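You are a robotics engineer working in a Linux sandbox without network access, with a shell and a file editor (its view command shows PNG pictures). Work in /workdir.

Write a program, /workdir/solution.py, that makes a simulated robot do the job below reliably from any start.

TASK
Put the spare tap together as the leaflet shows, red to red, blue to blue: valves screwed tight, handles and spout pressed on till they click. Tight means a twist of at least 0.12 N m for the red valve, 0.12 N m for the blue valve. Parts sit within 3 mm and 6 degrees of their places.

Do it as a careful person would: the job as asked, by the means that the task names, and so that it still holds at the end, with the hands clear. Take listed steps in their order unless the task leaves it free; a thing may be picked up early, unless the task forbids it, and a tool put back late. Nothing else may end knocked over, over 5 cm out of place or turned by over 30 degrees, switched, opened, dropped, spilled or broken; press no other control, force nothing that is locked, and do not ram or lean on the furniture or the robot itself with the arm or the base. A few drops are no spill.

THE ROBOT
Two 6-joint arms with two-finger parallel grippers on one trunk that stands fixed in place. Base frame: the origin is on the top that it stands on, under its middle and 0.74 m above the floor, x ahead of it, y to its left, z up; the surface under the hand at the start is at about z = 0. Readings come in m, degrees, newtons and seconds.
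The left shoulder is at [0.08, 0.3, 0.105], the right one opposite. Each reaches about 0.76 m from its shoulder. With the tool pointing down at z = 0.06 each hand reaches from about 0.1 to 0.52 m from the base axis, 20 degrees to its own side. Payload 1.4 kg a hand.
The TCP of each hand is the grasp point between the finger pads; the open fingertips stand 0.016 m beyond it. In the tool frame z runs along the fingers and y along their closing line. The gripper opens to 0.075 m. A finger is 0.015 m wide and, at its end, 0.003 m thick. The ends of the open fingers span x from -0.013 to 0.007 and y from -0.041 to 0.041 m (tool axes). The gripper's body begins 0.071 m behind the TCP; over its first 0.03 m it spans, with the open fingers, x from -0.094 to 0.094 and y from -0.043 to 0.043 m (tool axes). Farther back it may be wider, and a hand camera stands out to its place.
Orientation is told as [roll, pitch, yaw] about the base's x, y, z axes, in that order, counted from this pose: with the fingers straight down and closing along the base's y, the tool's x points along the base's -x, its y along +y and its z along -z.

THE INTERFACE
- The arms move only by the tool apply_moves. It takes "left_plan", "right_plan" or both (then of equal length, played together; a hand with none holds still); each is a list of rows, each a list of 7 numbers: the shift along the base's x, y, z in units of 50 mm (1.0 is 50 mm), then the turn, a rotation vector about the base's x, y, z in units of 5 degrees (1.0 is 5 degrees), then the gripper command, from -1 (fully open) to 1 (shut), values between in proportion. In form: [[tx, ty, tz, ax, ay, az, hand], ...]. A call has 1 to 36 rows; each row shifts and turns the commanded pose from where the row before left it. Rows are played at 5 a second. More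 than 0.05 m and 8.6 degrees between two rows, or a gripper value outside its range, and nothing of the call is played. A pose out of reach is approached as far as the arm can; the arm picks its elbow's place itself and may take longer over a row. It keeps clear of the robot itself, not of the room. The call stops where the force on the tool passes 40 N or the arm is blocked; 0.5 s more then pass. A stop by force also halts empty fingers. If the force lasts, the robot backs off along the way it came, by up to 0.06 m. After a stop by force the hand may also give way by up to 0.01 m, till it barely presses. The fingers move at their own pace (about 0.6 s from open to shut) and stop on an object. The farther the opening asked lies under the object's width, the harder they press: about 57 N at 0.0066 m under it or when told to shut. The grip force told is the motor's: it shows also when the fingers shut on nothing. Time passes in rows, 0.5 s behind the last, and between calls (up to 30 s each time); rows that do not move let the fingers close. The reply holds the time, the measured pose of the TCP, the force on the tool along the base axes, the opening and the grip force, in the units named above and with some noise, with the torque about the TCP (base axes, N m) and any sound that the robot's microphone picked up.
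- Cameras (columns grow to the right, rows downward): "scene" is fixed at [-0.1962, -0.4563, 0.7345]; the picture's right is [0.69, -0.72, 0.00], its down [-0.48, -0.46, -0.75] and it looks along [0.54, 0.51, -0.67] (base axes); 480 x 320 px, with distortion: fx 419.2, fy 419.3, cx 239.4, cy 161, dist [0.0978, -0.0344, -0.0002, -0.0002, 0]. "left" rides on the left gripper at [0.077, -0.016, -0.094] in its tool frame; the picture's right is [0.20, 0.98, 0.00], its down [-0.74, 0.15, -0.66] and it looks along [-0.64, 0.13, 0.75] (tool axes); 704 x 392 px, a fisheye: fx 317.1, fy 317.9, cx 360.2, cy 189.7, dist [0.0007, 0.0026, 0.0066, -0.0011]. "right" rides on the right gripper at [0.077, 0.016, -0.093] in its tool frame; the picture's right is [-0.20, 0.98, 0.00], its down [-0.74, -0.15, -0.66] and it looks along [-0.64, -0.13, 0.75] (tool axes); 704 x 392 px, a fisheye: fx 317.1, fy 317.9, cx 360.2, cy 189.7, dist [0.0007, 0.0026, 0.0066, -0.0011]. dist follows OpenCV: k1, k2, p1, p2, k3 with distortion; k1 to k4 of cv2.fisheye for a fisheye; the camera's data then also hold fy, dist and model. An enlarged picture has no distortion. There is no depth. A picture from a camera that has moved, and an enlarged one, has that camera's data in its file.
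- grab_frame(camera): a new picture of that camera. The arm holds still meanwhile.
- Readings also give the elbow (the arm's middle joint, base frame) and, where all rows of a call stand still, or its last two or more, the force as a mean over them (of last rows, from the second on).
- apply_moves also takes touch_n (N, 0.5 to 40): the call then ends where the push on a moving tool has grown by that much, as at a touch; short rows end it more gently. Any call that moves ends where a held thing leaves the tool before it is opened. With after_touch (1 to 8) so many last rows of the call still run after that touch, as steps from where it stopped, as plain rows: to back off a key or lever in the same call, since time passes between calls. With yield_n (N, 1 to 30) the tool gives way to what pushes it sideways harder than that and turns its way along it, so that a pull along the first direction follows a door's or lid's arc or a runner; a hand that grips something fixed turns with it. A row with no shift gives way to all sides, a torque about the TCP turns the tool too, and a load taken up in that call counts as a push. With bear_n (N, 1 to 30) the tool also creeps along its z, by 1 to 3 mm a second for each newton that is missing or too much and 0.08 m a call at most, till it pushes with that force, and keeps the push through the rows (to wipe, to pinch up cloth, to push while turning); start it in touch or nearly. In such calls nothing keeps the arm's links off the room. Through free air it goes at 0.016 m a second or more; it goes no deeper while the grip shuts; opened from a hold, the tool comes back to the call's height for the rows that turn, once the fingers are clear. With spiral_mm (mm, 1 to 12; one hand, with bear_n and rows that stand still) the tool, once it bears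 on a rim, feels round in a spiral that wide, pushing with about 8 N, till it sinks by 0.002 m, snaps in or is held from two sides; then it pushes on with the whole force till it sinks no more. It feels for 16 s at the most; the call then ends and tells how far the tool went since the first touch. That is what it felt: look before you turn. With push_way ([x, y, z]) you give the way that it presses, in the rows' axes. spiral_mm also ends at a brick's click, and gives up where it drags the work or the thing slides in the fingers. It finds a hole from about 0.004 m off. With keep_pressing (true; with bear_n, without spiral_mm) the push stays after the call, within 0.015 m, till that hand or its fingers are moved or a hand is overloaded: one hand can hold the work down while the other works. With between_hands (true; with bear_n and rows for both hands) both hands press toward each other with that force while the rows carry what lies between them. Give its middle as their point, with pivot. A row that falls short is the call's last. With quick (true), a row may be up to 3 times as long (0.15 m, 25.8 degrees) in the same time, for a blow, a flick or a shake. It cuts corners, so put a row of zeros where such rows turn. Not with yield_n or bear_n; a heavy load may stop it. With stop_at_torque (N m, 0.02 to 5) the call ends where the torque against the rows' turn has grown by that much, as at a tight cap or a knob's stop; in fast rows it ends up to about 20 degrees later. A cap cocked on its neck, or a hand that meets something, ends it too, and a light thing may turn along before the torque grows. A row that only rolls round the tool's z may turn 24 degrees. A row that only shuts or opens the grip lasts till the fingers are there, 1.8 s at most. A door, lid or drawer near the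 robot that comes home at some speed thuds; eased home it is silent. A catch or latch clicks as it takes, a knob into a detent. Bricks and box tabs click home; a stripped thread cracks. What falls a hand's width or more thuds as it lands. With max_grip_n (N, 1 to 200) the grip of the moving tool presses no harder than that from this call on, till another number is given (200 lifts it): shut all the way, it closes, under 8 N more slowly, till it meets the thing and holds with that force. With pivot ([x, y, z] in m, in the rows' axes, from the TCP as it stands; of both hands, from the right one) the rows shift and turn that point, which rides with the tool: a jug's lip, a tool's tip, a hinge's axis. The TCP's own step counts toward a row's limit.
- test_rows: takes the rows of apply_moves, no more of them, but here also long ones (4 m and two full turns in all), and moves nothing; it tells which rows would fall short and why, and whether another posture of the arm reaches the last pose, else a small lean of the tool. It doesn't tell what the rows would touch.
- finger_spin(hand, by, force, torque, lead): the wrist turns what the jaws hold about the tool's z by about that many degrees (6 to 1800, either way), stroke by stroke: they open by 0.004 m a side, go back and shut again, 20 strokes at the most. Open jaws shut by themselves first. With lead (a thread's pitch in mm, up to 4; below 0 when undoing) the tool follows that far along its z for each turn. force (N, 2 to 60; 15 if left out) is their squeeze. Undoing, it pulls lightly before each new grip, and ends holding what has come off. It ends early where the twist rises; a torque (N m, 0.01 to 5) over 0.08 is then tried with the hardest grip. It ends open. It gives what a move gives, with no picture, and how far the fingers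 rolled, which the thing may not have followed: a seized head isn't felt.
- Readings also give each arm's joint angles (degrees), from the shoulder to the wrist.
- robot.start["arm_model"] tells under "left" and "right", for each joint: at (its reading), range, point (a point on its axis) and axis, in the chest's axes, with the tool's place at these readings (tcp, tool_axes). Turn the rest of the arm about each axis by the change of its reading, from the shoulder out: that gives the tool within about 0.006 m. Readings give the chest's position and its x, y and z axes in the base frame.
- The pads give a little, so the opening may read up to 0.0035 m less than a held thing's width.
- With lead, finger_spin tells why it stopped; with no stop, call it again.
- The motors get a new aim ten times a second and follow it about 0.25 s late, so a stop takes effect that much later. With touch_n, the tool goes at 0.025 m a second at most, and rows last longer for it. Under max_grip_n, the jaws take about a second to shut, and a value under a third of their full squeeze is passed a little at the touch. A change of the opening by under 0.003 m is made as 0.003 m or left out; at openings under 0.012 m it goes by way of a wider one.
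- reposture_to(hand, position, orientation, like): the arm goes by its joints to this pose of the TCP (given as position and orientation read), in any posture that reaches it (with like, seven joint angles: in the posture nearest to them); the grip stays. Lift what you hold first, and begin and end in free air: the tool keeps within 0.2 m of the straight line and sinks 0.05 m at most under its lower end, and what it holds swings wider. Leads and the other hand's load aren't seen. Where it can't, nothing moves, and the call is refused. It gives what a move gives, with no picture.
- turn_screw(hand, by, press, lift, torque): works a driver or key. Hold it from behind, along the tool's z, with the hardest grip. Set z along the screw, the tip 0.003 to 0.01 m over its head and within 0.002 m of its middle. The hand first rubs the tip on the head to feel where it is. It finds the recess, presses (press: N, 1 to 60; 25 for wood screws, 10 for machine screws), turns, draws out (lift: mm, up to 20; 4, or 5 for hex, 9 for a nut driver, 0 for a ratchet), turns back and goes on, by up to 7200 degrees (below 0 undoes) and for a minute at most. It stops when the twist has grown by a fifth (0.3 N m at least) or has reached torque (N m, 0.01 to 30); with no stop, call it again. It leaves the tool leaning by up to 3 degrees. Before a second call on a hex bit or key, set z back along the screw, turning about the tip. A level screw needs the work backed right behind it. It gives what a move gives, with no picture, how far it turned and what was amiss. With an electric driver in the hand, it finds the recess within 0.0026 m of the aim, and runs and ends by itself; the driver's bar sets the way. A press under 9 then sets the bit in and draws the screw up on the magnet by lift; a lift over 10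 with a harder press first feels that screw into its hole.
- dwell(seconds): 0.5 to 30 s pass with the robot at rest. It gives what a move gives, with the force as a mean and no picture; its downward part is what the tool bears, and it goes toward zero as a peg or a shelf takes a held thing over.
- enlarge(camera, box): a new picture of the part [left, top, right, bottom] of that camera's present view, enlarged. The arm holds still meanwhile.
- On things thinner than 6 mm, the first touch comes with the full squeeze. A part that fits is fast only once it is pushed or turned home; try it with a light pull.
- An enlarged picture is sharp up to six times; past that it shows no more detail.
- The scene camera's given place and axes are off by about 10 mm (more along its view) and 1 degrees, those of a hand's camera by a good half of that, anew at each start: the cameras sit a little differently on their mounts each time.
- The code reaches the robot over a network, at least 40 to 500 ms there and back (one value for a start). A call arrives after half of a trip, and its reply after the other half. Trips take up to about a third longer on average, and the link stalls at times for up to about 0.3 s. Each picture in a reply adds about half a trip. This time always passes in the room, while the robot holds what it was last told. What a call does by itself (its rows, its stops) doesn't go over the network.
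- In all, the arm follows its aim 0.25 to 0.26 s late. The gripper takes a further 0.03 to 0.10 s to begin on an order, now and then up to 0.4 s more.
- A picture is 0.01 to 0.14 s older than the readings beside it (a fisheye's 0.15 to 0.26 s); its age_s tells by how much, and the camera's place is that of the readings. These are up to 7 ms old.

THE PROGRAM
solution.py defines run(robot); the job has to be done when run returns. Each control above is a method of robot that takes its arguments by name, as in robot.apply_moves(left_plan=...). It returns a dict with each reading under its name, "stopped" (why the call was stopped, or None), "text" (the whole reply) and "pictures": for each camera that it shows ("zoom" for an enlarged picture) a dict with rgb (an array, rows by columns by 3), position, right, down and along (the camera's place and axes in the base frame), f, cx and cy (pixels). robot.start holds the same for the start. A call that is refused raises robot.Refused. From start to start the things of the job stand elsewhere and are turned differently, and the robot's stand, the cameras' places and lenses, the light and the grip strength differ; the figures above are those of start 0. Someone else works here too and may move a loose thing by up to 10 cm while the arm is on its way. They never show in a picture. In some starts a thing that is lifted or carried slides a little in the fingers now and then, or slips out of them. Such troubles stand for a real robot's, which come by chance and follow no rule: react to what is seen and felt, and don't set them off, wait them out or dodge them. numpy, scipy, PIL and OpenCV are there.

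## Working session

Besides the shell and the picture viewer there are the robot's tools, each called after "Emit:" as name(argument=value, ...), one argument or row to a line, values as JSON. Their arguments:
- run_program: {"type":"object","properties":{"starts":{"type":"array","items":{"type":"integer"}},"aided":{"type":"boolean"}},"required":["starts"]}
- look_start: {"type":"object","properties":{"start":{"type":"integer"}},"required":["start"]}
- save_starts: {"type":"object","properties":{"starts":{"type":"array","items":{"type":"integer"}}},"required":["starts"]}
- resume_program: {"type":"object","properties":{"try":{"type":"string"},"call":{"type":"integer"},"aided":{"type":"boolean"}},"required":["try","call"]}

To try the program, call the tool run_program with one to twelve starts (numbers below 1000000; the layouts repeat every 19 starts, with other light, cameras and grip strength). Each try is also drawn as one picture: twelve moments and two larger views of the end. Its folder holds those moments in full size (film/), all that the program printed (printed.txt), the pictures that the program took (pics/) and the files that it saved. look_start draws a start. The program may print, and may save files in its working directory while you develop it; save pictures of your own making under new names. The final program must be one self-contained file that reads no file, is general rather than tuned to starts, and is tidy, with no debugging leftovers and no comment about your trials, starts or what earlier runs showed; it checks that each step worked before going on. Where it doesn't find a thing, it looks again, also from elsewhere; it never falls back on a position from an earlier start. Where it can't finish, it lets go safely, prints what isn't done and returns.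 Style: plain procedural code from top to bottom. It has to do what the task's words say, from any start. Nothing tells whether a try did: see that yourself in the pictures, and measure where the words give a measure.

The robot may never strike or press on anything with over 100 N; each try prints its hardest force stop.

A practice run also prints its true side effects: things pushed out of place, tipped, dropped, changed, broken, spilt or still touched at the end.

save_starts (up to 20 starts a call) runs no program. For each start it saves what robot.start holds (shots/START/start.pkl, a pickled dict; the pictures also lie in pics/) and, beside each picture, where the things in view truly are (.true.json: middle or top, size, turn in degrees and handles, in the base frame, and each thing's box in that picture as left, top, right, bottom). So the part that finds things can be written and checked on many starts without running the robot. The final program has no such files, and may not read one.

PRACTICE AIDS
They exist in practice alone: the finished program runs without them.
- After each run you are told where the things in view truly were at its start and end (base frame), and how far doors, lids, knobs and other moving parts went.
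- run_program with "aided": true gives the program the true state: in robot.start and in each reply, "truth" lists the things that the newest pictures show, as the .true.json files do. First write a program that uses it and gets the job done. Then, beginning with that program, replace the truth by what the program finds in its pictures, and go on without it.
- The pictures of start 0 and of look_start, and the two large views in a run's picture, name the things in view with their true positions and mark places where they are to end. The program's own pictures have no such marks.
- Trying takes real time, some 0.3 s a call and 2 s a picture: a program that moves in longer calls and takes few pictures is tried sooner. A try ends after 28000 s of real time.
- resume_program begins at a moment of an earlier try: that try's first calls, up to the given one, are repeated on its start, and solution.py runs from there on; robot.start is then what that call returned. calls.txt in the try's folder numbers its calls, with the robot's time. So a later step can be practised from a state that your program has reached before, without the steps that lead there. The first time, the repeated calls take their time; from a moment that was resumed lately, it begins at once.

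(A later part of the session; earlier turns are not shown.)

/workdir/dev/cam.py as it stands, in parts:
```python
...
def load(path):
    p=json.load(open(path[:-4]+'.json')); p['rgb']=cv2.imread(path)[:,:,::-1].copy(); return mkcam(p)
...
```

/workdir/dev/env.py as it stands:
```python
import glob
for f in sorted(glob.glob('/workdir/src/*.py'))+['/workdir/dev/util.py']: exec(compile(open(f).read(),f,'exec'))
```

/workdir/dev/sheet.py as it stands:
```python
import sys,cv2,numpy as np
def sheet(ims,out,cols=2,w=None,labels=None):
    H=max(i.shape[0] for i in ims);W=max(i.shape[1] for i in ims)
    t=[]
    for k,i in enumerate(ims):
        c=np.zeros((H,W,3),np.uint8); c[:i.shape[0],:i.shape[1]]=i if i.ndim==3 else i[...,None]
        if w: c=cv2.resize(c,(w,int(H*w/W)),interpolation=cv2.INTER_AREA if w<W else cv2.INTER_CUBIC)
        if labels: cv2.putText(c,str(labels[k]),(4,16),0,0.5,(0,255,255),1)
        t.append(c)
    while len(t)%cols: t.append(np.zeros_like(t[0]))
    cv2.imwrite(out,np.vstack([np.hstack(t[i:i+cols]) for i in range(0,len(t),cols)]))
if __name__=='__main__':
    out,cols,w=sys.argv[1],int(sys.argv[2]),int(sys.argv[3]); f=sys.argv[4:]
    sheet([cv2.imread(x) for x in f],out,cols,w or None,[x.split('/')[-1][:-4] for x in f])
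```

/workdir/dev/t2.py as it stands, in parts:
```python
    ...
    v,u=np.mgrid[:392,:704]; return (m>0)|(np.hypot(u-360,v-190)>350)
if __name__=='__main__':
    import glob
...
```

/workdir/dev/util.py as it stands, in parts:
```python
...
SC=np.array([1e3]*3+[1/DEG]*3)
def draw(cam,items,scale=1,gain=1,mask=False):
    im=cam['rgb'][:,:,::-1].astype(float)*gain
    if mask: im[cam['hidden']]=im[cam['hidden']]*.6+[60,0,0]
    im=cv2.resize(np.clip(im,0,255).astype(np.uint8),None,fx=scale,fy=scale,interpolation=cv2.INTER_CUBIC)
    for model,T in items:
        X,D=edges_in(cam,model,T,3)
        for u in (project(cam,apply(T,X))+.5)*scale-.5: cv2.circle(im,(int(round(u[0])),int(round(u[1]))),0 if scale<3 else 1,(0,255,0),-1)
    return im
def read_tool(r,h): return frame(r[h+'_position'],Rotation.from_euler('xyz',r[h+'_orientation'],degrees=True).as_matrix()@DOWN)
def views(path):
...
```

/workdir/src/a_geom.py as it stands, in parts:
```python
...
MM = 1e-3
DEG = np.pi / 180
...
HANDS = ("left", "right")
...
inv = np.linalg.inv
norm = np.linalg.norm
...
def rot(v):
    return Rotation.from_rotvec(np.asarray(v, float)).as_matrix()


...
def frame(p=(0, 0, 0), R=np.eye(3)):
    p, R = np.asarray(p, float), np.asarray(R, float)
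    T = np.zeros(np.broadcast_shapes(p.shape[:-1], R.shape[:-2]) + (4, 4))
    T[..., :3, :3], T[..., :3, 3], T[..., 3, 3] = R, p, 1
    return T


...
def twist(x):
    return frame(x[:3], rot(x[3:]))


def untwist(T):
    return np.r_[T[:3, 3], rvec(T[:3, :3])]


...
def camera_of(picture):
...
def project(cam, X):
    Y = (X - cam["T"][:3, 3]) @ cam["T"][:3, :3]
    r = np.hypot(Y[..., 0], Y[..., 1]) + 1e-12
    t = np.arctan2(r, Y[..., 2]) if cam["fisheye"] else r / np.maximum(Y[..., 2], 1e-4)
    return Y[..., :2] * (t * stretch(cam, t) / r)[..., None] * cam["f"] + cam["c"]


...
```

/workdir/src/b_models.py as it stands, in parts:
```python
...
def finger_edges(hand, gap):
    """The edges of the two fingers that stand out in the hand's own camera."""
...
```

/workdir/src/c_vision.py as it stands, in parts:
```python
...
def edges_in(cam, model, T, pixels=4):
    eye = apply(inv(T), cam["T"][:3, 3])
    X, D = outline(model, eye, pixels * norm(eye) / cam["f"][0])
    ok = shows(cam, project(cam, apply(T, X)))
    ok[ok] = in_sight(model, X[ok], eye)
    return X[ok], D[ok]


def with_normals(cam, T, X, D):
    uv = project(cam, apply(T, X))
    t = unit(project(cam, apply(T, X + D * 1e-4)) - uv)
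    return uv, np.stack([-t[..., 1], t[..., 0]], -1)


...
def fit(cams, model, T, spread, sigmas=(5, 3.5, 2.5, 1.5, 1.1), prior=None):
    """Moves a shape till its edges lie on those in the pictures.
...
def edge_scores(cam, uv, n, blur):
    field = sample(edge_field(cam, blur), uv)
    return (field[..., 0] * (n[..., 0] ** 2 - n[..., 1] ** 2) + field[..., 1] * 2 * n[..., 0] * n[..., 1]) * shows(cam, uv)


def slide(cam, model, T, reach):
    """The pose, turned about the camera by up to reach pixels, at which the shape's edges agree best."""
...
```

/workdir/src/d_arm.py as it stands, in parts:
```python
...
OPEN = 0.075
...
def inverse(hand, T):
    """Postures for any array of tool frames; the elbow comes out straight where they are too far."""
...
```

```bash
cd /workdir; cat >> dev/util.py <<'E'
SURVEYS={int(d.split('start')[1]):d for d in sorted(glob.glob('/workdir/runs/008_*')+glob.glob('/workdir/runs/009_*')+glob.glob('/workdir/runs/010_*'))}
def truths(path):
    out=[]
    for n,k,r in pickle.load(open(path+'/log.pkl','rb')):
        for t in r.get('truth') or []:
            if not any(o['name']==t['name'] and norm(np.subtract(o['centre'],t['centre']))<.01 for o in out): out.append(t)
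    return out
E
cat > dev/t11.py <<'E'
exec(open('dev/env.py').read())
for s in sorted(SURVEYS):
    V=views(SURVEYS[s])
    for h in HANDS:
        W=[c for c in V if c['hand']==h][:4]; m=finger_edges(h,OPEN); M=[];Q=[]
        for c in W:
            T,q,_=fit([c],m,frame(slide(c,m,c['tool'],30)[:3,3],c['tool'][:3,:3]),[.006]*3+[.35*DEG]*3,(8,6,4,2.5,1.5,1.1),prior=c['tool']); M.append(untwist(inv(c['tool'])@T)*SC);Q.append(q)
        print(s,h,np.median(M,0).round(1),np.ptp(M,0).round(1),np.round(Q,2))
E
python3 dev/t11.py
```

```text
0 left [-2.6 -2.4 -0.4 -0.5 -0.4 -0.2] [0.4 1.4 0.6 0.3 0.3 0.4] [0.78 0.75 0.62 0.6 ]
0 right [-1.5 -1.   1.2  0.2  0.2  0.4] [1.5 1.5 0.7 0.2 0.1 0.3] [0.85 0.84 0.82 0.89]
1 left [ 2.2  0.3 -7.4 -0.2 -0.1 -0.2] [0.2 1.4 0.7 0.3 0.3 0.2] [0.75 0.6  0.53 0.64]
1 right [ 8.5  5.7 -2.6  0.2  0.5  0. ] [1.2 1.1 1.1 0.2 0.2 0. ] [0.77 0.85 0.78 0.89]
2 left [ 1.7 -2.5 -5.9  0.1  0.3 -0.4] [1.  0.7 1.6 0.2 0.3 0.4] [0.67 0.51 0.75 0.62]
2 right [ 0.2 -0.4 -3.7  0.6  0.   0.1] [1.  1.  1.9 0.5 0.3 0.4] [0.74 0.89 0.69 0.84]
3 left [-1.6 -5.9 -9.2 -0.1  0.3 -0.1] [1.2 1.6 0.7 0.1 0.6 0.7] [0.61 0.72 0.61 0.75]
3 right [-1.  -2.1  1.   0.4 -0.2 -0. ] [0.8 1.5 0.6 0.3 0.3 0.5] [0.85 0.79 0.81 0.9 ]
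4 left [ 2.  -3.5  0.2 -0.1  0.3  0.2] [1.7 0.5 0.9 0.1 0.4 0.1] [0.72 0.59 0.76 0.77]
4 right [ 1.2  3.  -1.8  0.5  0.5  0. ] [0.5 0.6 1.1 0.3 0.2 0.5] [0.84 0.81 0.73 0.85]
5 left [ 5.1 -2.6 -9.9 -0.4  0.1  0.2] [ 7.9  5.5 18.2  0.4  0.6  0.4] [0.75 0.46 0.67 0.51]
5 right [ 3.4 -3.9  2.7  0.2  0.2  0.3] [0.9 1.8 1.  0.2 0.1 0.3] [0.87 0.92 0.79 0.74]
6 left [ 4.3 -6.1  1.5 -0.1  0.3  0. ] [7.3 0.7 9.6 0.2 0.8 0.6] [0.79 0.48 0.68 0.8 ]
6 right [ 7.2 -0.2 -3.4  0.5 -0.1  0.3] [1.5 0.9 1.1 0.4 0.1 0.5] [0.86 0.86 0.72 0.79]
7 left [-5.1  0.7 -0.4 -0.5 -0.2 -0.1] [0.4 0.8 1.4 0.4 0.5 0.2] [0.73 0.65 0.58 0.75]
7 right [-7.   2.   5.8  0.4 -0.6  0.1] [0.7 1.7 0.8 0.2 0.3 0.1] [0.76 0.84 0.81 0.81]
8 left [ 3.7  1.2  3.2 -0.3 -0.3 -0.2] [0.5 0.8 0.7 0.  0.2 0.2] [0.58 0.66 0.5  0.8 ]
8 right [ -3.    1.6 -11.3   0.9  -0.6   0.2] [0.6 1.9 0.9 0.2 0.4 0.3] [0.78 0.84 0.78 0.73]
9 left [ 5.4 -3.1 -5.4  0.4  0.8 -0.2] [1.  0.5 0.9 0.2 0.2 0.2] [0.81 0.57 0.78 0.84]
9 right [-5.7 -0.2 -4.8  0.3 -0.2  0.4] [0.8 1.1 0.8 0.2 0.3 0.3] [0.82 0.86 0.75 0.79]
10 left [ 4.6 -9.4  1.5 -0.2  0.4  0.2] [ 5.7  4.3 11.6  0.4  0.4  0.3] [0.43 0.37 0.46 0.41]
10 right [-9.1 -7.7  4.4  0.6 -0.4  0.9] [2.3 0.3 1.4 0.4 0.2 0.5] [0.88 0.88 0.79 0.78]
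11 left [ 3.8  5.  -9.9 -0.2  0.2 -0.5] [5.1 2.  8.5 0.7 0.3 0.2] [0.53 0.62 0.63 0.84]
11 right [ 7.5 -1.1 -9.7  0.5 -0.1  0.6] [0.3 1.3 1.  0.2 0.1 0.4] [0.85 0.87 0.86 0.87]
12 left [ 7.  -4.5 -5.7  0.  -0.3  0.1] [0.5 1.4 1.1 0.3 0.2 0.1] [0.78 0.71 0.78 0.85]
12 right [11.5  1.5 -8.1  0.1  0.   0.3] [7.8 5.2 9.5 0.5 0.3 0.5] [0.65 0.56 0.83 0.86]
13 left [ 3.   5.8 -2.9 -0.1  0.1  0.1] [7.6 2.5 5.6 0.3 0.3 0.7] [0.36 0.4  0.38 0.47]
13 right [-2.  -1.1  5.7  0.5  0.1 -0. ] [0.3 0.5 0.8 0.3 0.2 0.2] [0.87 0.9  0.87 0.81]
14 left [ 0.3  5.3 -2.8 -0.4  0.5 -0.2] [1.2 1.2 0.7 0.1 0.2 0.2] [0.72 0.67 0.62 0.76]
14 right [ 0.3  2.2 -5.3  0.3 -0.1  0.4] [0.5 1.3 0.8 0.3 0.2 0.3] [0.8  0.81 0.74 0.9 ]
15 left [-2.2 -4.9  6.3 -0.3  0.2 -0.1] [ 8.5  0.4 10.8  0.2  0.8  0.4] [0.81 0.47 0.76 0.82]
15 right [ 4.1 -7.1 -5.7  1.   0.   0.6] [0.9 1.5 0.6 0.3 0.2 0.2] [0.82 0.86 0.77 0.77]
16 left [ 6.1 -3.6 -6.2 -0.1 -0.2 -0.1] [6.6 1.5 8.9 0.4 0.5 0.6] [0.79 0.46 0.44 0.8 ]
16 right [ 4.4 -1.1 -6.8  0.7 -0.4  0.2] [0.6 0.5 0.9 0.4 0.2 0.3] [0.88 0.91 0.7  0.88]
17 left [ 3.4  2.3  0.2 -0.2  0.2  0.1] [14.1 14.  13.9  0.2  0.6  0.5] [0.32 0.44 0.3  0.47]
17 right [ 5.6 -3.7 -8.2  1.1  0.1  0. ] [1.1 1.4 0.9 0.2 0.2 0.5] [0.87 0.89 0.67 0.73]
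18 left [ 1.6 -2.4  1.3  0.   0.2 -0.5] [1.  0.5 1.  0.2 0.3 0.3] [0.79 0.62 0.65 0.77]
18 right [-7.2  2.7  7.2  0.3  0.   0. ] [1.2 0.1 1.  0.2 0.2 0.4] [0.78 0.83 0.79 0.71]
```

```bash
cd /workdir; cat > dev/t11.py <<'E'
exec(open('dev/env.py').read())
def camera_mount(hand,cams):
    model=finger_edges(hand,OPEN)
    cams=[{**c,'T':inv(c['tool'])@c['T']} for c in cams]
    X,D=edges_in(cams[0],model,np.eye(4),5)
    n=with_normals(cams[0],np.eye(4),X,D)[1]
    steps=np.arange(-15,15.1,1)*MM
    shifts=np.stack(np.meshgrid(steps,steps,steps),-1).reshape(-1,3)
    uv=project(cams[0],X+shifts[:,None])
    score=sum(edge_scores(c,uv,n,1.5).mean(1) for c in cams)/len(cams)-0.03*(shifts**2).sum(1)/.01**2
    return fit(cams,model,frame(shifts[score.argmax()]),[.006]*3+[.5*DEG]*3,(3,2,1.5,1.1),prior=np.eye(4))
if __name__=='__main__':
  ims=[]
  for s in sorted(SURVEYS):
    V=views(SURVEYS[s])
    for h in HANDS:
        W=[c for c in V if c['hand']==h][:4]; t=time.time()
        T,q,H=camera_mount(h,W); print(s,h,(untwist(T)*SC).round(1),round(q,2),round(time.time()-t,1))
        if h=='left' and s in(10,13,17,5): ims+=[draw(c,[(finger_edges(h,OPEN),c['tool']@T)],1,1.3) for c in W[:2]]
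  sheet(ims,'v/a.png',2)
E
python3 dev/t11.py
```

```text
0 left [-2.5 -2.4 -0.3 -0.4 -0.5 -0. ] 0.52 1.0
0 right [-2.1 -0.5  1.3  0.6  0.3  1. ] 0.6 0.7
1 left [ 1.9  0.4 -7.2  0.  -0.2 -0.1] 0.48 0.8
1 right [ 8.7  5.8 -2.2  0.3  0.6  0.2] 0.62 0.9
2 left [ 2.  -2.3 -6.1  0.5  0.6 -0.1] 0.55 0.7
2 right [ 0.5 -0.7 -4.1  0.2 -0.1 -0.4] 0.54 0.8
3 left [-2.1 -6.1 -8.8 -0.4 -0.2 -0.2] 0.42 0.7
3 right [-1.3 -2.   1.4  0.8 -0.1  0.4] 0.62 0.7
4 left [ 2.3 -3.2  0.3  0.3  0.4  0.7] 0.59 0.9
4 right [ 1.3  3.  -1.9  0.7  0.6  0. ] 0.71 0.8
5 left [ 7.7 -3.1 -9.8 -0.6  0.4 -0. ] 0.54 1.0
5 right [ 3.3 -4.   2.8  0.5  0.2  0.7] 0.55 0.8
6 left [ 4.7 -6.2  2.4 -0.3  0.6 -0.2] 0.59 0.7
6 right [ 7.  -0.1 -3.4  0.8  0.   0.7] 0.66 0.8
7 left [-5.3  0.7 -0.7 -0.2 -0.6  0.1] 0.57 0.8
7 right [-7.3  2.1  5.6  0.5 -0.6  0.2] 0.56 0.9
8 left [ 3.5  1.3  3.5 -0.4 -0.6 -0.3] 0.53 0.8
8 right [ -3.6   1.9 -11.2   1.3  -0.6   0.6] 0.51 0.8
9 left [ 5.4 -3.1 -5.2  0.5  0.7 -0. ] 0.65 0.7
9 right [-5.7 -0.  -5.   0.5 -0.4  0.8] 0.62 0.7
10 left [ 10.6 -12.9  -7.9  -0.2   0.6   0.1] 0.52 0.9
10 right [-9.1 -7.5  4.8  0.8 -0.5  1.3] 0.63 0.8
11 left [ 4.4  5.3 -9.9 -0.1  0.2 -0.7] 0.5 0.7
11 right [ 7.2 -1.  -9.6  0.6 -0.   1. ] 0.58 0.7
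12 left [ 7.1 -4.4 -5.6  0.2 -0.3  0.3] 0.55 0.7
12 right [11.7  1.8 -8.7  0.3 -0.2  0.6] 0.69 0.7
13 left [ 14.6  -3.  -17.7  -0.4  -0.3  -0.2] 0.52 0.7
13 right [-2.2 -1.1  5.9  0.7  0.1  0.2] 0.81 0.7
14 left [ 0.6  5.1 -2.7 -0.5  1.  -0.4] 0.56 0.8
14 right [ 0.3  2.5 -5.6  0.6  0.1  0.9] 0.57 0.8
15 left [-1.9 -5.   6.5 -0.4  0.4 -0.2] 0.67 0.7
15 right [ 3.9 -6.9 -5.9  0.8 -0.6  0.2] 0.46 0.8
16 left [ 9.5 -3.9 -1.5 -0.4  0.2 -0.5] 0.54 0.8
16 right [ 4.4 -0.9 -6.7  0.9 -0.3  0.6] 0.73 0.7
17 left [ 15.9  -3.1 -11.2  -0.4   0.1   0.1] 0.54 0.7
17 right [ 5.6 -3.7 -8.5  1.2  0.1  0. ] 0.52 0.7
18 left [ 1.6 -2.6  1.4 -0.3  0.2 -0.8] 0.66 0.8
18 right [-7.4  2.8  7.5  0.4 -0.1  0.3] 0.66 0.7
```

View /workdir/v/a.png

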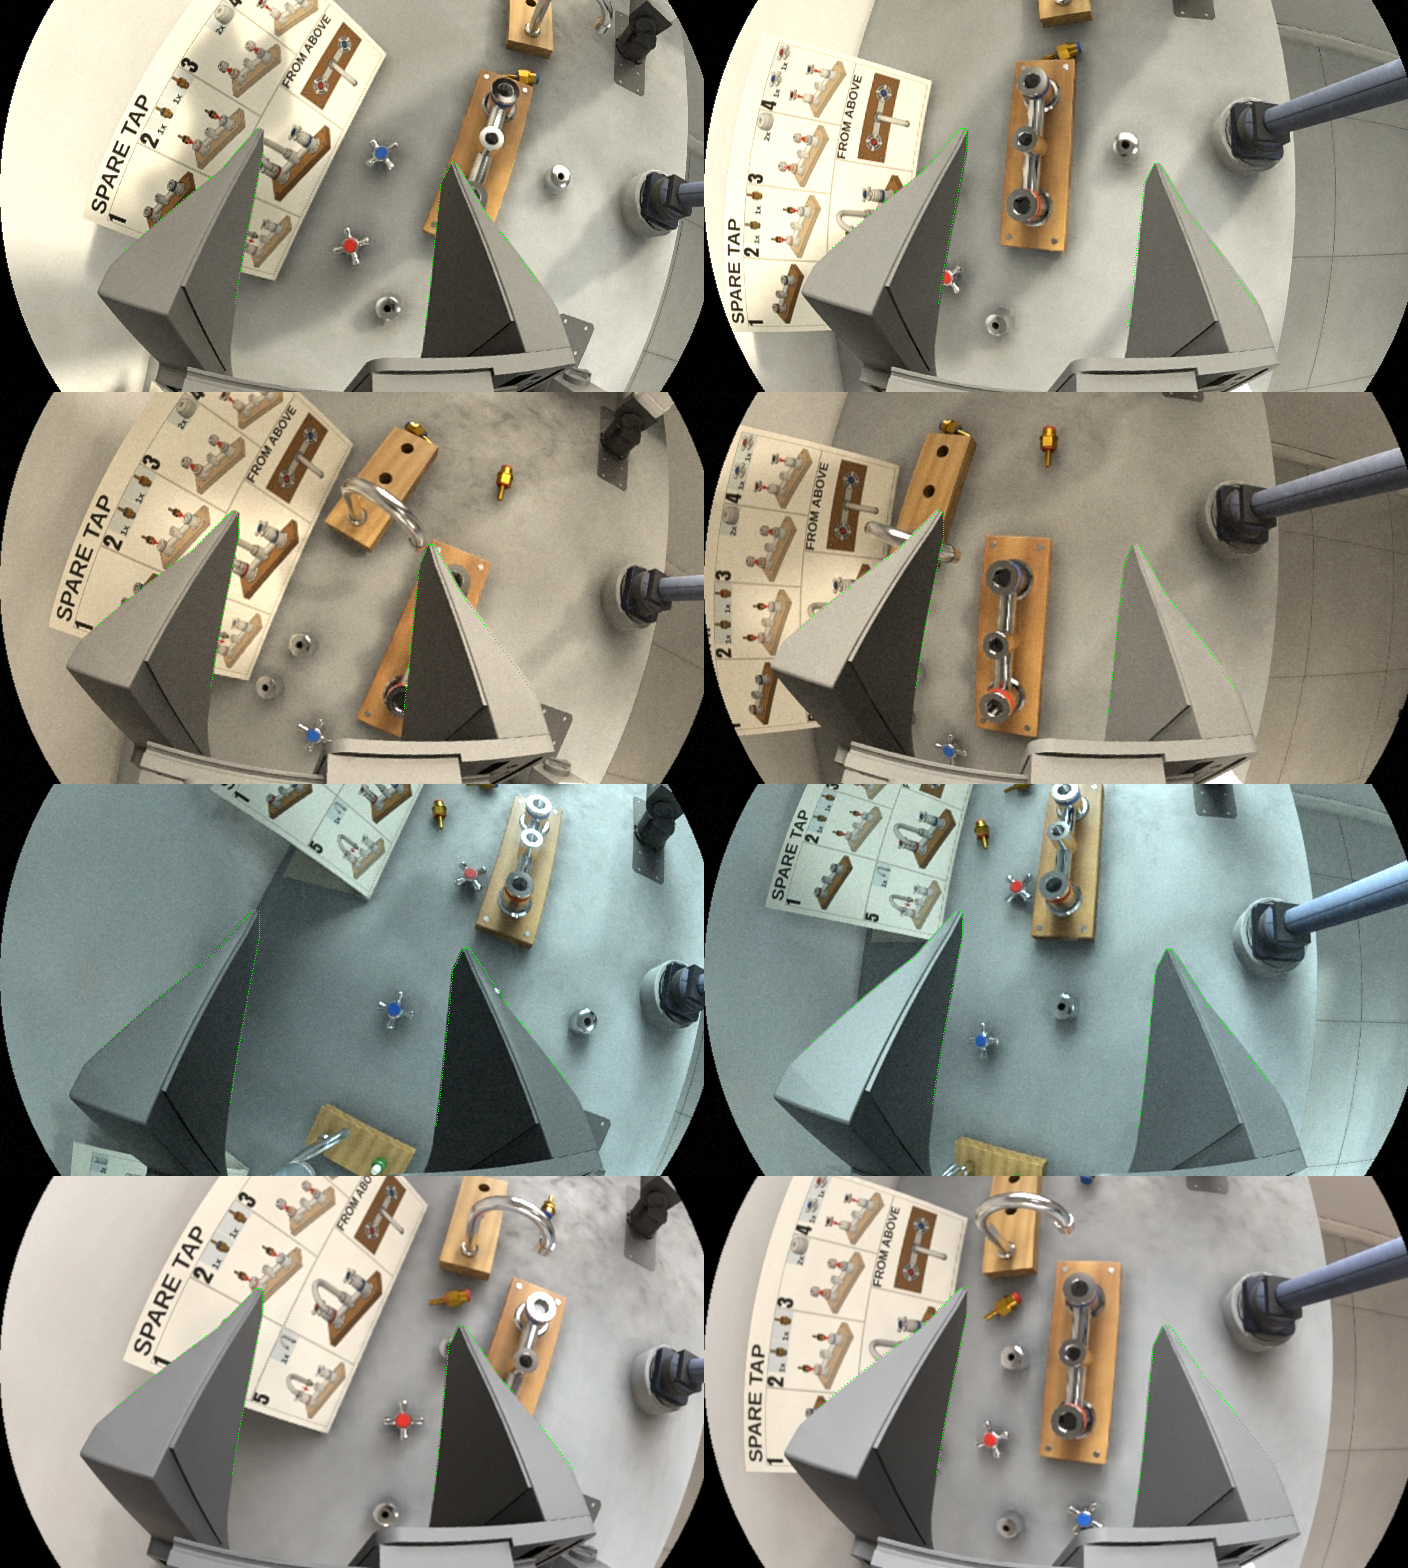

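```bash
cd /workdir; cat > dev/t12.py <<'E'
exec(open('dev/env.py').read())
for s in (5,10):
  V=views(SURVEYS[s])
  for h in HANDS:
    W=[c for c in V if c['hand']==h]
    M=[inv(c['tool'])@c['T'] for c in W]
    print(h,M[0][:3].round(4).tolist()); print(np.array([untwist(inv(M[0])@m)*SC for m in M]).std(0).round(3))
L=pickle.load(open(SURVEYS[5]+'/log.pkl','rb'))
for n,k,r in L[:8]:
    if 'left_position' in r: print(r['left_position'],r['left_orientation'],r['left_joint angles'],(inverse('left',read_tool(r,'left'))/DEG).round(2))
p=L[3][2]['pictures']['left']; print({k:v for k,v in p.items() if k!='rgb'})
E
python3 dev/t12.py
```

```text
left [[0.2036, -0.7374, -0.644, 0.0778], [0.9791, 0.1544, 0.1326, -0.0159], [0.0017, -0.6575, 0.7534, -0.0949]]
[0.56 0.31 0.28 0.06 0.08 0.05]
right [[-0.204, -0.7381, -0.6431, 0.0769], [0.979, -0.1512, -0.137, 0.0159], [0.0038, -0.6575, 0.7535, -0.0942]]
[1.14 0.73 0.4  0.08 0.09 0.05]
left [[0.2029, -0.7382, -0.6433, 0.0785], [0.9792, 0.153, 0.1332, -0.0155], [0.0001, -0.6569, 0.7539, -0.0938]]
[0.48 0.57 0.36 0.1  0.09 0.04]
right [[-0.2029, -0.7376, -0.6441, 0.0764], [0.9792, -0.153, -0.1332, 0.0163], [-0.0003, -0.6577, 0.7533, -0.0934]]
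[0.56 0.69 0.54 0.08 0.12 0.07]
[0.3981, 0.2981, 0.1349] [-0.1, 0.0, 0.1] [0.2, 25.0, 0.0, 71.8, 83.2, 89.9, 0.3] [-0.23 24.94 71.75 83.31 -0.1  -0.33]
[0.3878, 0.2986, 0.2695] [-0.3, -32.7, 0.2] [0.2, -0.8, 0.0, 74.4, 73.6, 89.9, 0.3] [-0.15 -0.82 74.48 73.63 -0.11 -0.29]
[0.3477, 0.1769, 0.3469] [-30.5, 45.2, 83.4] [-4.8, -13.6, 0.0, 89.5, 72.2, 45.6, 104.9] [   4.76  -13.61   89.39   72.37  -44.38 -104.86]
[0.1998, 0.103, 0.32] [-23.1, 40.2, 69.7] [21.9, -30.3, 0.0, 100.4, 79.6, 54.4, 110.1] [ -22.05  -30.29  100.4    79.61  -35.55 -110.23]
{'position': array([0.31, 0.19, 0.47]), 'right': array([-0.89, -0.4 , -0.21]), 'down': array([-0.36,  0.91, -0.18]), 'along': array([ 0.26, -0.09, -0.96]), 'f': 317.1, 'cx': 360.2, 'cy': 189.7, 'fy': 317.9, 'dist': array([ 0.  ,  0.  ,  0.01, -0.  ]), 'model': 'fisheye', 'age_s': 0.16}
```

```bash
cd /workdir; for d in 003 004 005 006; do echo $d; ls runs/${d}_start1/ runs/${d}_start1/pics | tr '\n' ' '; echo; done; python3 dev/sheet.py v/a.png 5 300 $(ls runs/003_start1/pics/*zoom*.png runs/005_start1/pics/*zoom*.png runs/006_start1/pics/*zoom*.png 2>/dev/null)
```

```text
003
runs/003_start1/: calls.txt film film.png pics printed.txt solution.py  runs/003_start1/pics: 000_left.json 000_left.png 000_right.json 000_right.png 000_scene.json 000_scene.png 001_zoom.json 001_zoom.png 002_zoom.json 002_zoom.png 003_zoom.json 003_zoom.png 004_zoom.json 004_zoom.png 005_zoom.json 005_zoom.png 006_zoom.json 006_zoom.png 007_zoom.json 007_zoom.png 
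004
runs/004_start1/: calls.txt film film.png log.pkl pics printed.txt solution.py  runs/004_start1/pics: 000_left.json 000_left.png 000_right.json 000_right.png 000_scene.json 000_scene.png 022_left.json 022_left.png 024_left.json 024_left.png 027_left.json 027_left.png 029_left.json 029_left.png 032_left.json 032_left.png 034_left.json 034_left.png 037_left.json 037_left.png 039_left.json 039_left.png 042_left.json 042_left.png 044_left.json 044_left.png 046_left.json 046_left.png 047_zoom.json 047_zoom.png 048_zoom.json 048_zoom.png 
005
runs/005_start1/: calls.txt film film.png log.pkl pics printed.txt solution.py  runs/005_start1/pics: 000_left.json 000_left.png 000_right.json 000_right.png 000_scene.json 000_scene.png 004_zoom.json 004_zoom.png 005_right.json 005_right.png 007_zoom.json 007_zoom.png 008_right.json 008_right.png 011_zoom.json 011_zoom.png 012_right.json 012_right.png 014_zoom.json 014_zoom.png 015_right.json 015_right.png 
006
runs/006_start1/: calls.txt film film.png log.pkl pics printed.txt solution.py  runs/006_start1/pics: 000_left.json 000_left.png 000_right.json 000_right.png 000_scene.json 000_scene.png 004_zoom.json 004_zoom.png 006_zoom.json 006_zoom.png 011_right.json 011_right.png 012_zoom.json 012_zoom.png 015_right.json 015_right.png 017_right.json 017_right.png 019_right.json 019_right.png 022_right.json 022_right.png 023_zoom.json 023_zoom.png 025_left.json 025_left.png 026_zoom.json 026_zoom.png 029_left.json 029_left.png 030_zoom.json 030_zoom.png 034_left.json 034_left.png 035_zoom.json 035_zoom.png 037_left.json 037_left.png 038_zoom.json 038_zoom.png 
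```

View /workdir/v/a.png

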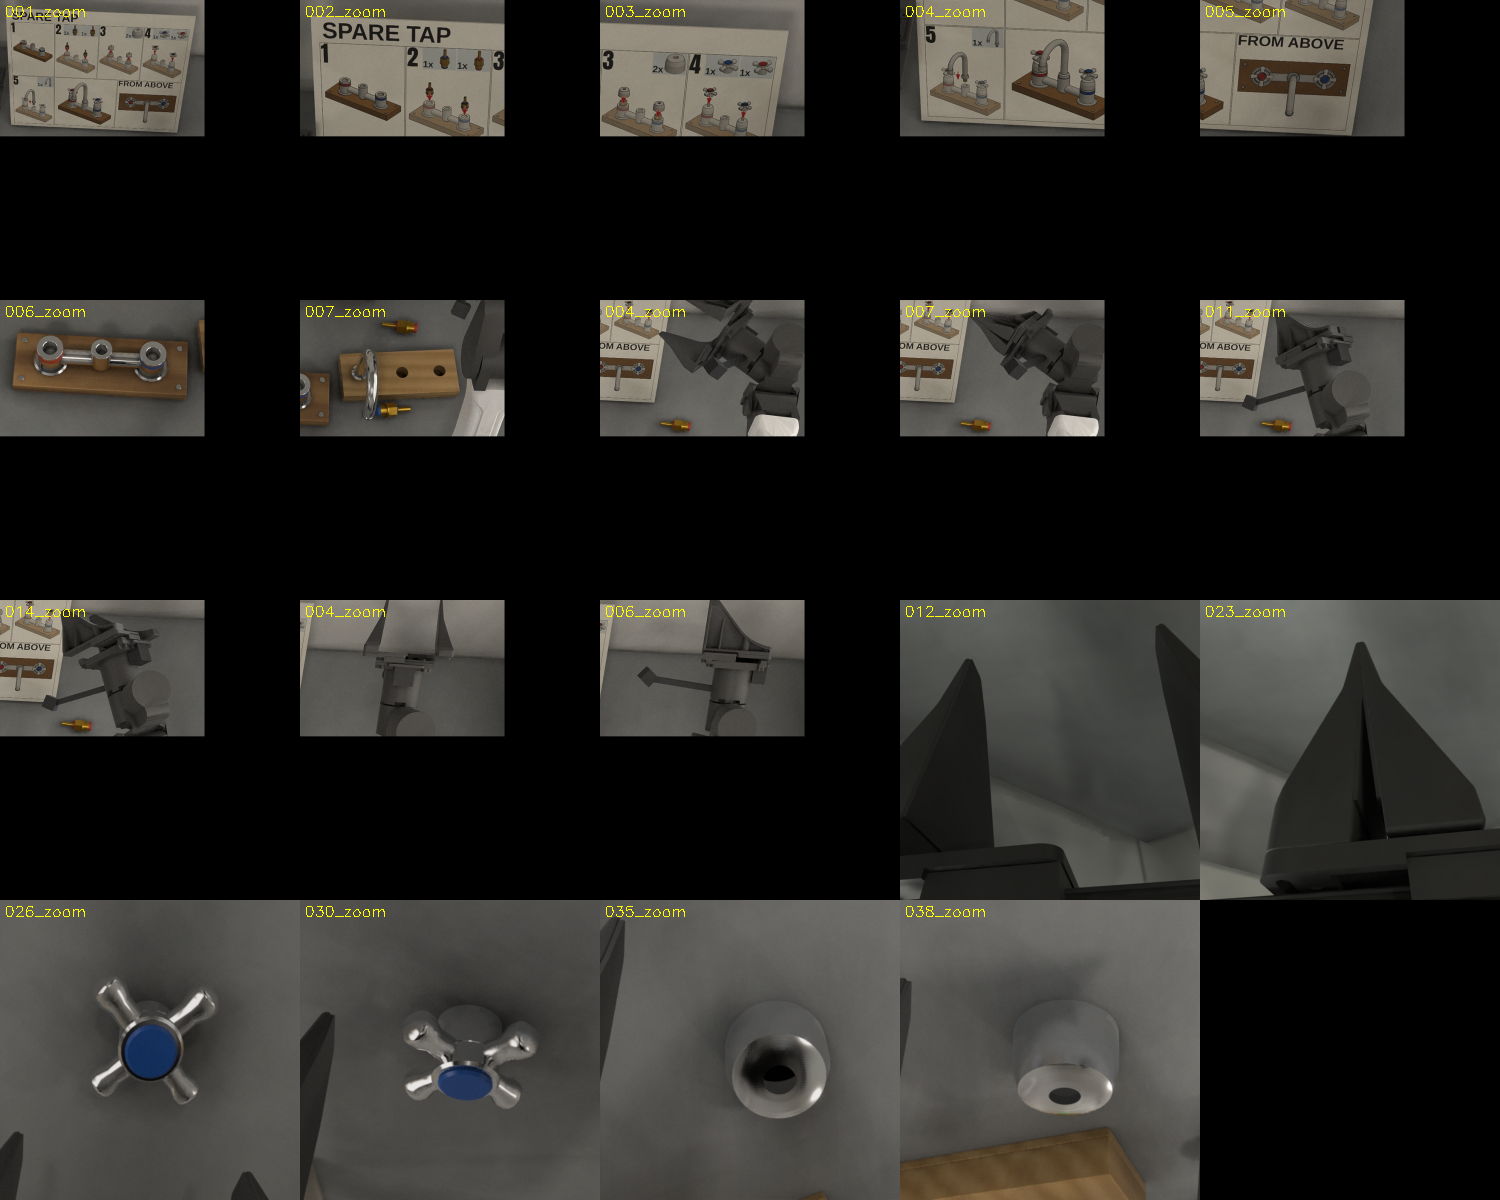

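```bash
cd /workdir; cat > dev/t12.py <<'E'
exec(open('dev/env.py').read())
D=pickle.load(open('v/calib.pkl','rb'))
for s,k in ((5,'t5'),(7,'t7'),(8,'t8'),(10,'10')):
  L=pickle.load(open(SURVEYS[s]+'/log.pkl','rb')); st=L[0][2]
  print(s,open(SURVEYS[s]+'/calls.txt').read().split('\n')[8:12], [r['pictures'][kk['camera']]['age_s'] for n,kk,r in L if n=='grab_frame'][:6])
  for h in HANDS:
    M0=inv(read_tool(st,h))@camera_of(st['pictures'][h])['T']
    W=D[k,h]; rows=[]
    for d in W[-3:]:
        qc=inverse(h,d['cam']@inv(M0)); rows.append((qc-d['hist'][-1])/DEG)
    a,b=W[-2:]
    # true joint change between the two repeats
    tap=a['tap']; Ta=a['cam']@inv(M0); Tb=tap@inv(b['tap'])@b['cam']@inv(M0)
    print(h,'read diff',((inverse(h,b['cam']@inv(M0))-inverse(h,Ta))/DEG).round(2),'true diff',((inverse(h,Tb)-inverse(h,Ta))/DEG).round(2),'creep',rows[1].round(2),rows[2].round(2),round(a['q'],2))
E
python3 dev/t12.py
```

```text
5 ['9 11.8 s grab_frame', '10 12.4 s grab_frame', '11 14.7 s apply_moves', '12 15.1 s grab_frame'] [0.16, 0.193, 0.174, 0.187, 0.175, 0.178]
left read diff [-0.39  0.21 -0.4   0.07 -0.04 -0.68] true diff [-0.46  0.42 -0.56  0.09 -0.19 -0.67] creep [-0.16 -0.28  0.18  0.02  0.02 -0.16] [-0.2  -0.34  0.33 -0.05  0.01 -0.25] 0.76
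right read diff [-0.48  0.06 -0.19 -0.11 -0.38 -0.18] true diff [-0.75  0.14 -0.27 -0.05 -0.46 -0.22] creep [ 0.22 -0.55  0.34  0.18  0.    0.29] [ 0.2  -0.6   0.37  0.16  0.04  0.21] 0.71
7 ['9 8.7 s grab_frame', '10 8.8 s grab_frame', '11 10.7 s apply_moves', '12 10.8 s grab_frame'] [0.189, 0.228, 0.169, 0.208, 0.172, 0.211]
left read diff [-0.76 -0.64  1.26 -1.35  0.02 -0.8 ] true diff [-0.89 -0.24  1.   -1.53 -0.65 -0.57] creep [-0.05  0.34 -0.24 -0.   -0.11 -0.01] [-0.02  0.27 -0.13 -0.13  0.02 -0.07] 0.73
right read diff [-0.92  1.55 -1.15 -0.7   0.34  0.09] true diff [-1.89  1.95 -1.26 -1.38 -0.33 -0.77] creep [-1.04 -0.38  0.11 -0.27  0.82 -0.88] [-0.88 -0.29  0.18 -0.38  0.79 -0.74] 0.5
8 ['9 9.5 s grab_frame', '10 9.7 s grab_frame', '11 11.6 s apply_moves', '12 11.6 s grab_frame'] [0.233, 0.212, 0.236, 0.225, 0.236, 0.202]
left read diff [ 0.48  0.08 -0.78  0.76 -0.32  0.24] true diff [ 0.13 -0.26  0.33 -0.27 -0.9   0.05] creep [-0.04  0.81 -1.33  0.68  0.11  0.09] [-0.05  1.14 -2.    1.06  0.09 -0.  ] 0.73
right read diff [ 0.11 -0.34  0.54 -0.61  0.01  0.16] true diff [ 0.12 -0.15  0.35 -0.53  0.02  0.11] creep [-0.36  0.01 -0.14 -0.31 -0.09 -0.54] [-0.29 -0.08 -0.1  -0.23 -0.09 -0.48] 0.69
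10 ['9 9.8 s grab_frame', '10 10.0 s grab_frame', '11 12.1 s apply_moves', '12 12.2 s grab_frame'] [0.227, 0.231, 0.244, 0.219, 0.243, 0.208]
left read diff [-0.35  0.39 -0.75  0.28 -0.17  0.09] true diff [-0.9   0.91 -1.    0.2  -0.3   0.03] creep [-0.11  0.18 -0.21  0.07 -0.06 -0.15] [-0.04  0.05 -0.13  0.03 -0.07 -0.12] 0.7
right read diff [ 0.01 -0.07 -0.26 -0.2  -0.42  0.59] true diff [-0.19 -0.03 -0.18 -0.37 -0.55  0.47] creep [-0.02 -0.31  0.59 -0.28  0.08 -0.04] [ 0.04 -0.24  0.47 -0.12  0.04 -0.  ] 0.52
```

```bash
cd /workdir; cat > dev/t12.py <<'E'
exec(open('dev/env.py').read())
from scipy.optimize import least_squares
D=pickle.load(open('v/calib.pkl','rb'))
for k,W in D.items():
    M0=inv(W[0]['tool'])@W[0]['cam']
    f=lambda x:np.concatenate([untwist(inv(d['cam'])@frame(d['tool'][:3,3]+x[6:9],rot(x[9:12])@d['tool'][:3,:3])@M0@twist(x[:6]))*SC*[1,1,1,3,3,3] for d in W])
    s=least_squares(f,np.zeros(12)); print(k,(s.x[6:]*SC).round(2),(f(s.x).reshape(-1,6)/[1,1,1,3,3,3]).std(0).round(2),(M0@twist(s.x[:6]))[:3].round(4)[:,[0,3]].T.tolist())
E
python3 dev/t12.py
```

```text
('10', 'left') [-0.61 -0.53  0.69 -0.07  0.07  0.03] [0.32 0.22 0.33 0.07 0.07 0.05] [[0.2021, 0.9794, -0.0005], [0.0774, -0.016, -0.0935]]
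('10', 'right') [ 0.25 -0.87 -0.62 -0.04  0.09 -0.09] [0.15 0.35 0.21 0.06 0.11 0.07] [[-0.201, 0.9796, -0.0001], [0.0773, 0.016, -0.0937]]
('t5', 'left') [-0.75  0.66  0.87  0.05  0.03  0.07] [0.23 0.2  0.18 0.04 0.05 0.04] [[0.2031, 0.9792, 0.0004], [0.0776, -0.0159, -0.0936]]
('t5', 'right') [-1.18 -0.67 -0.44 -0.01  0.02  0.11] [0.34 0.2  0.26 0.07 0.07 0.04] [[-0.2035, 0.9791, 0.0001], [0.0775, 0.0161, -0.0936]]
('t7', 'left') [ 0.34 -0.88  1.1   0.04  0.04 -0.05] [0.15 0.16 0.17 0.03 0.06 0.05] [[0.2032, 0.9791, 0.0001], [0.0775, -0.0161, -0.0933]]
('t7', 'right') [ 1.17  0.39 -0.42  0.03  0.06  0.03] [0.14 0.18 0.28 0.04 0.05 0.05] [[-0.2034, 0.9791, -0.0002], [0.0774, 0.0161, -0.0933]]
('t8', 'left') [ 0.22 -0.8   0.86  0.09 -0.01 -0.08] [0.22 0.25 0.35 0.03 0.03 0.06] [[0.2028, 0.9792, 0.0002], [0.0776, -0.0161, -0.0934]]
('t8', 'right') [ 1.35  0.39 -0.7  -0.01 -0.03  0.08] [0.27 0.29 0.28 0.06 0.04 0.03] [[-0.2056, 0.9786, -0.0001], [0.0777, 0.0162, -0.0939]]
```

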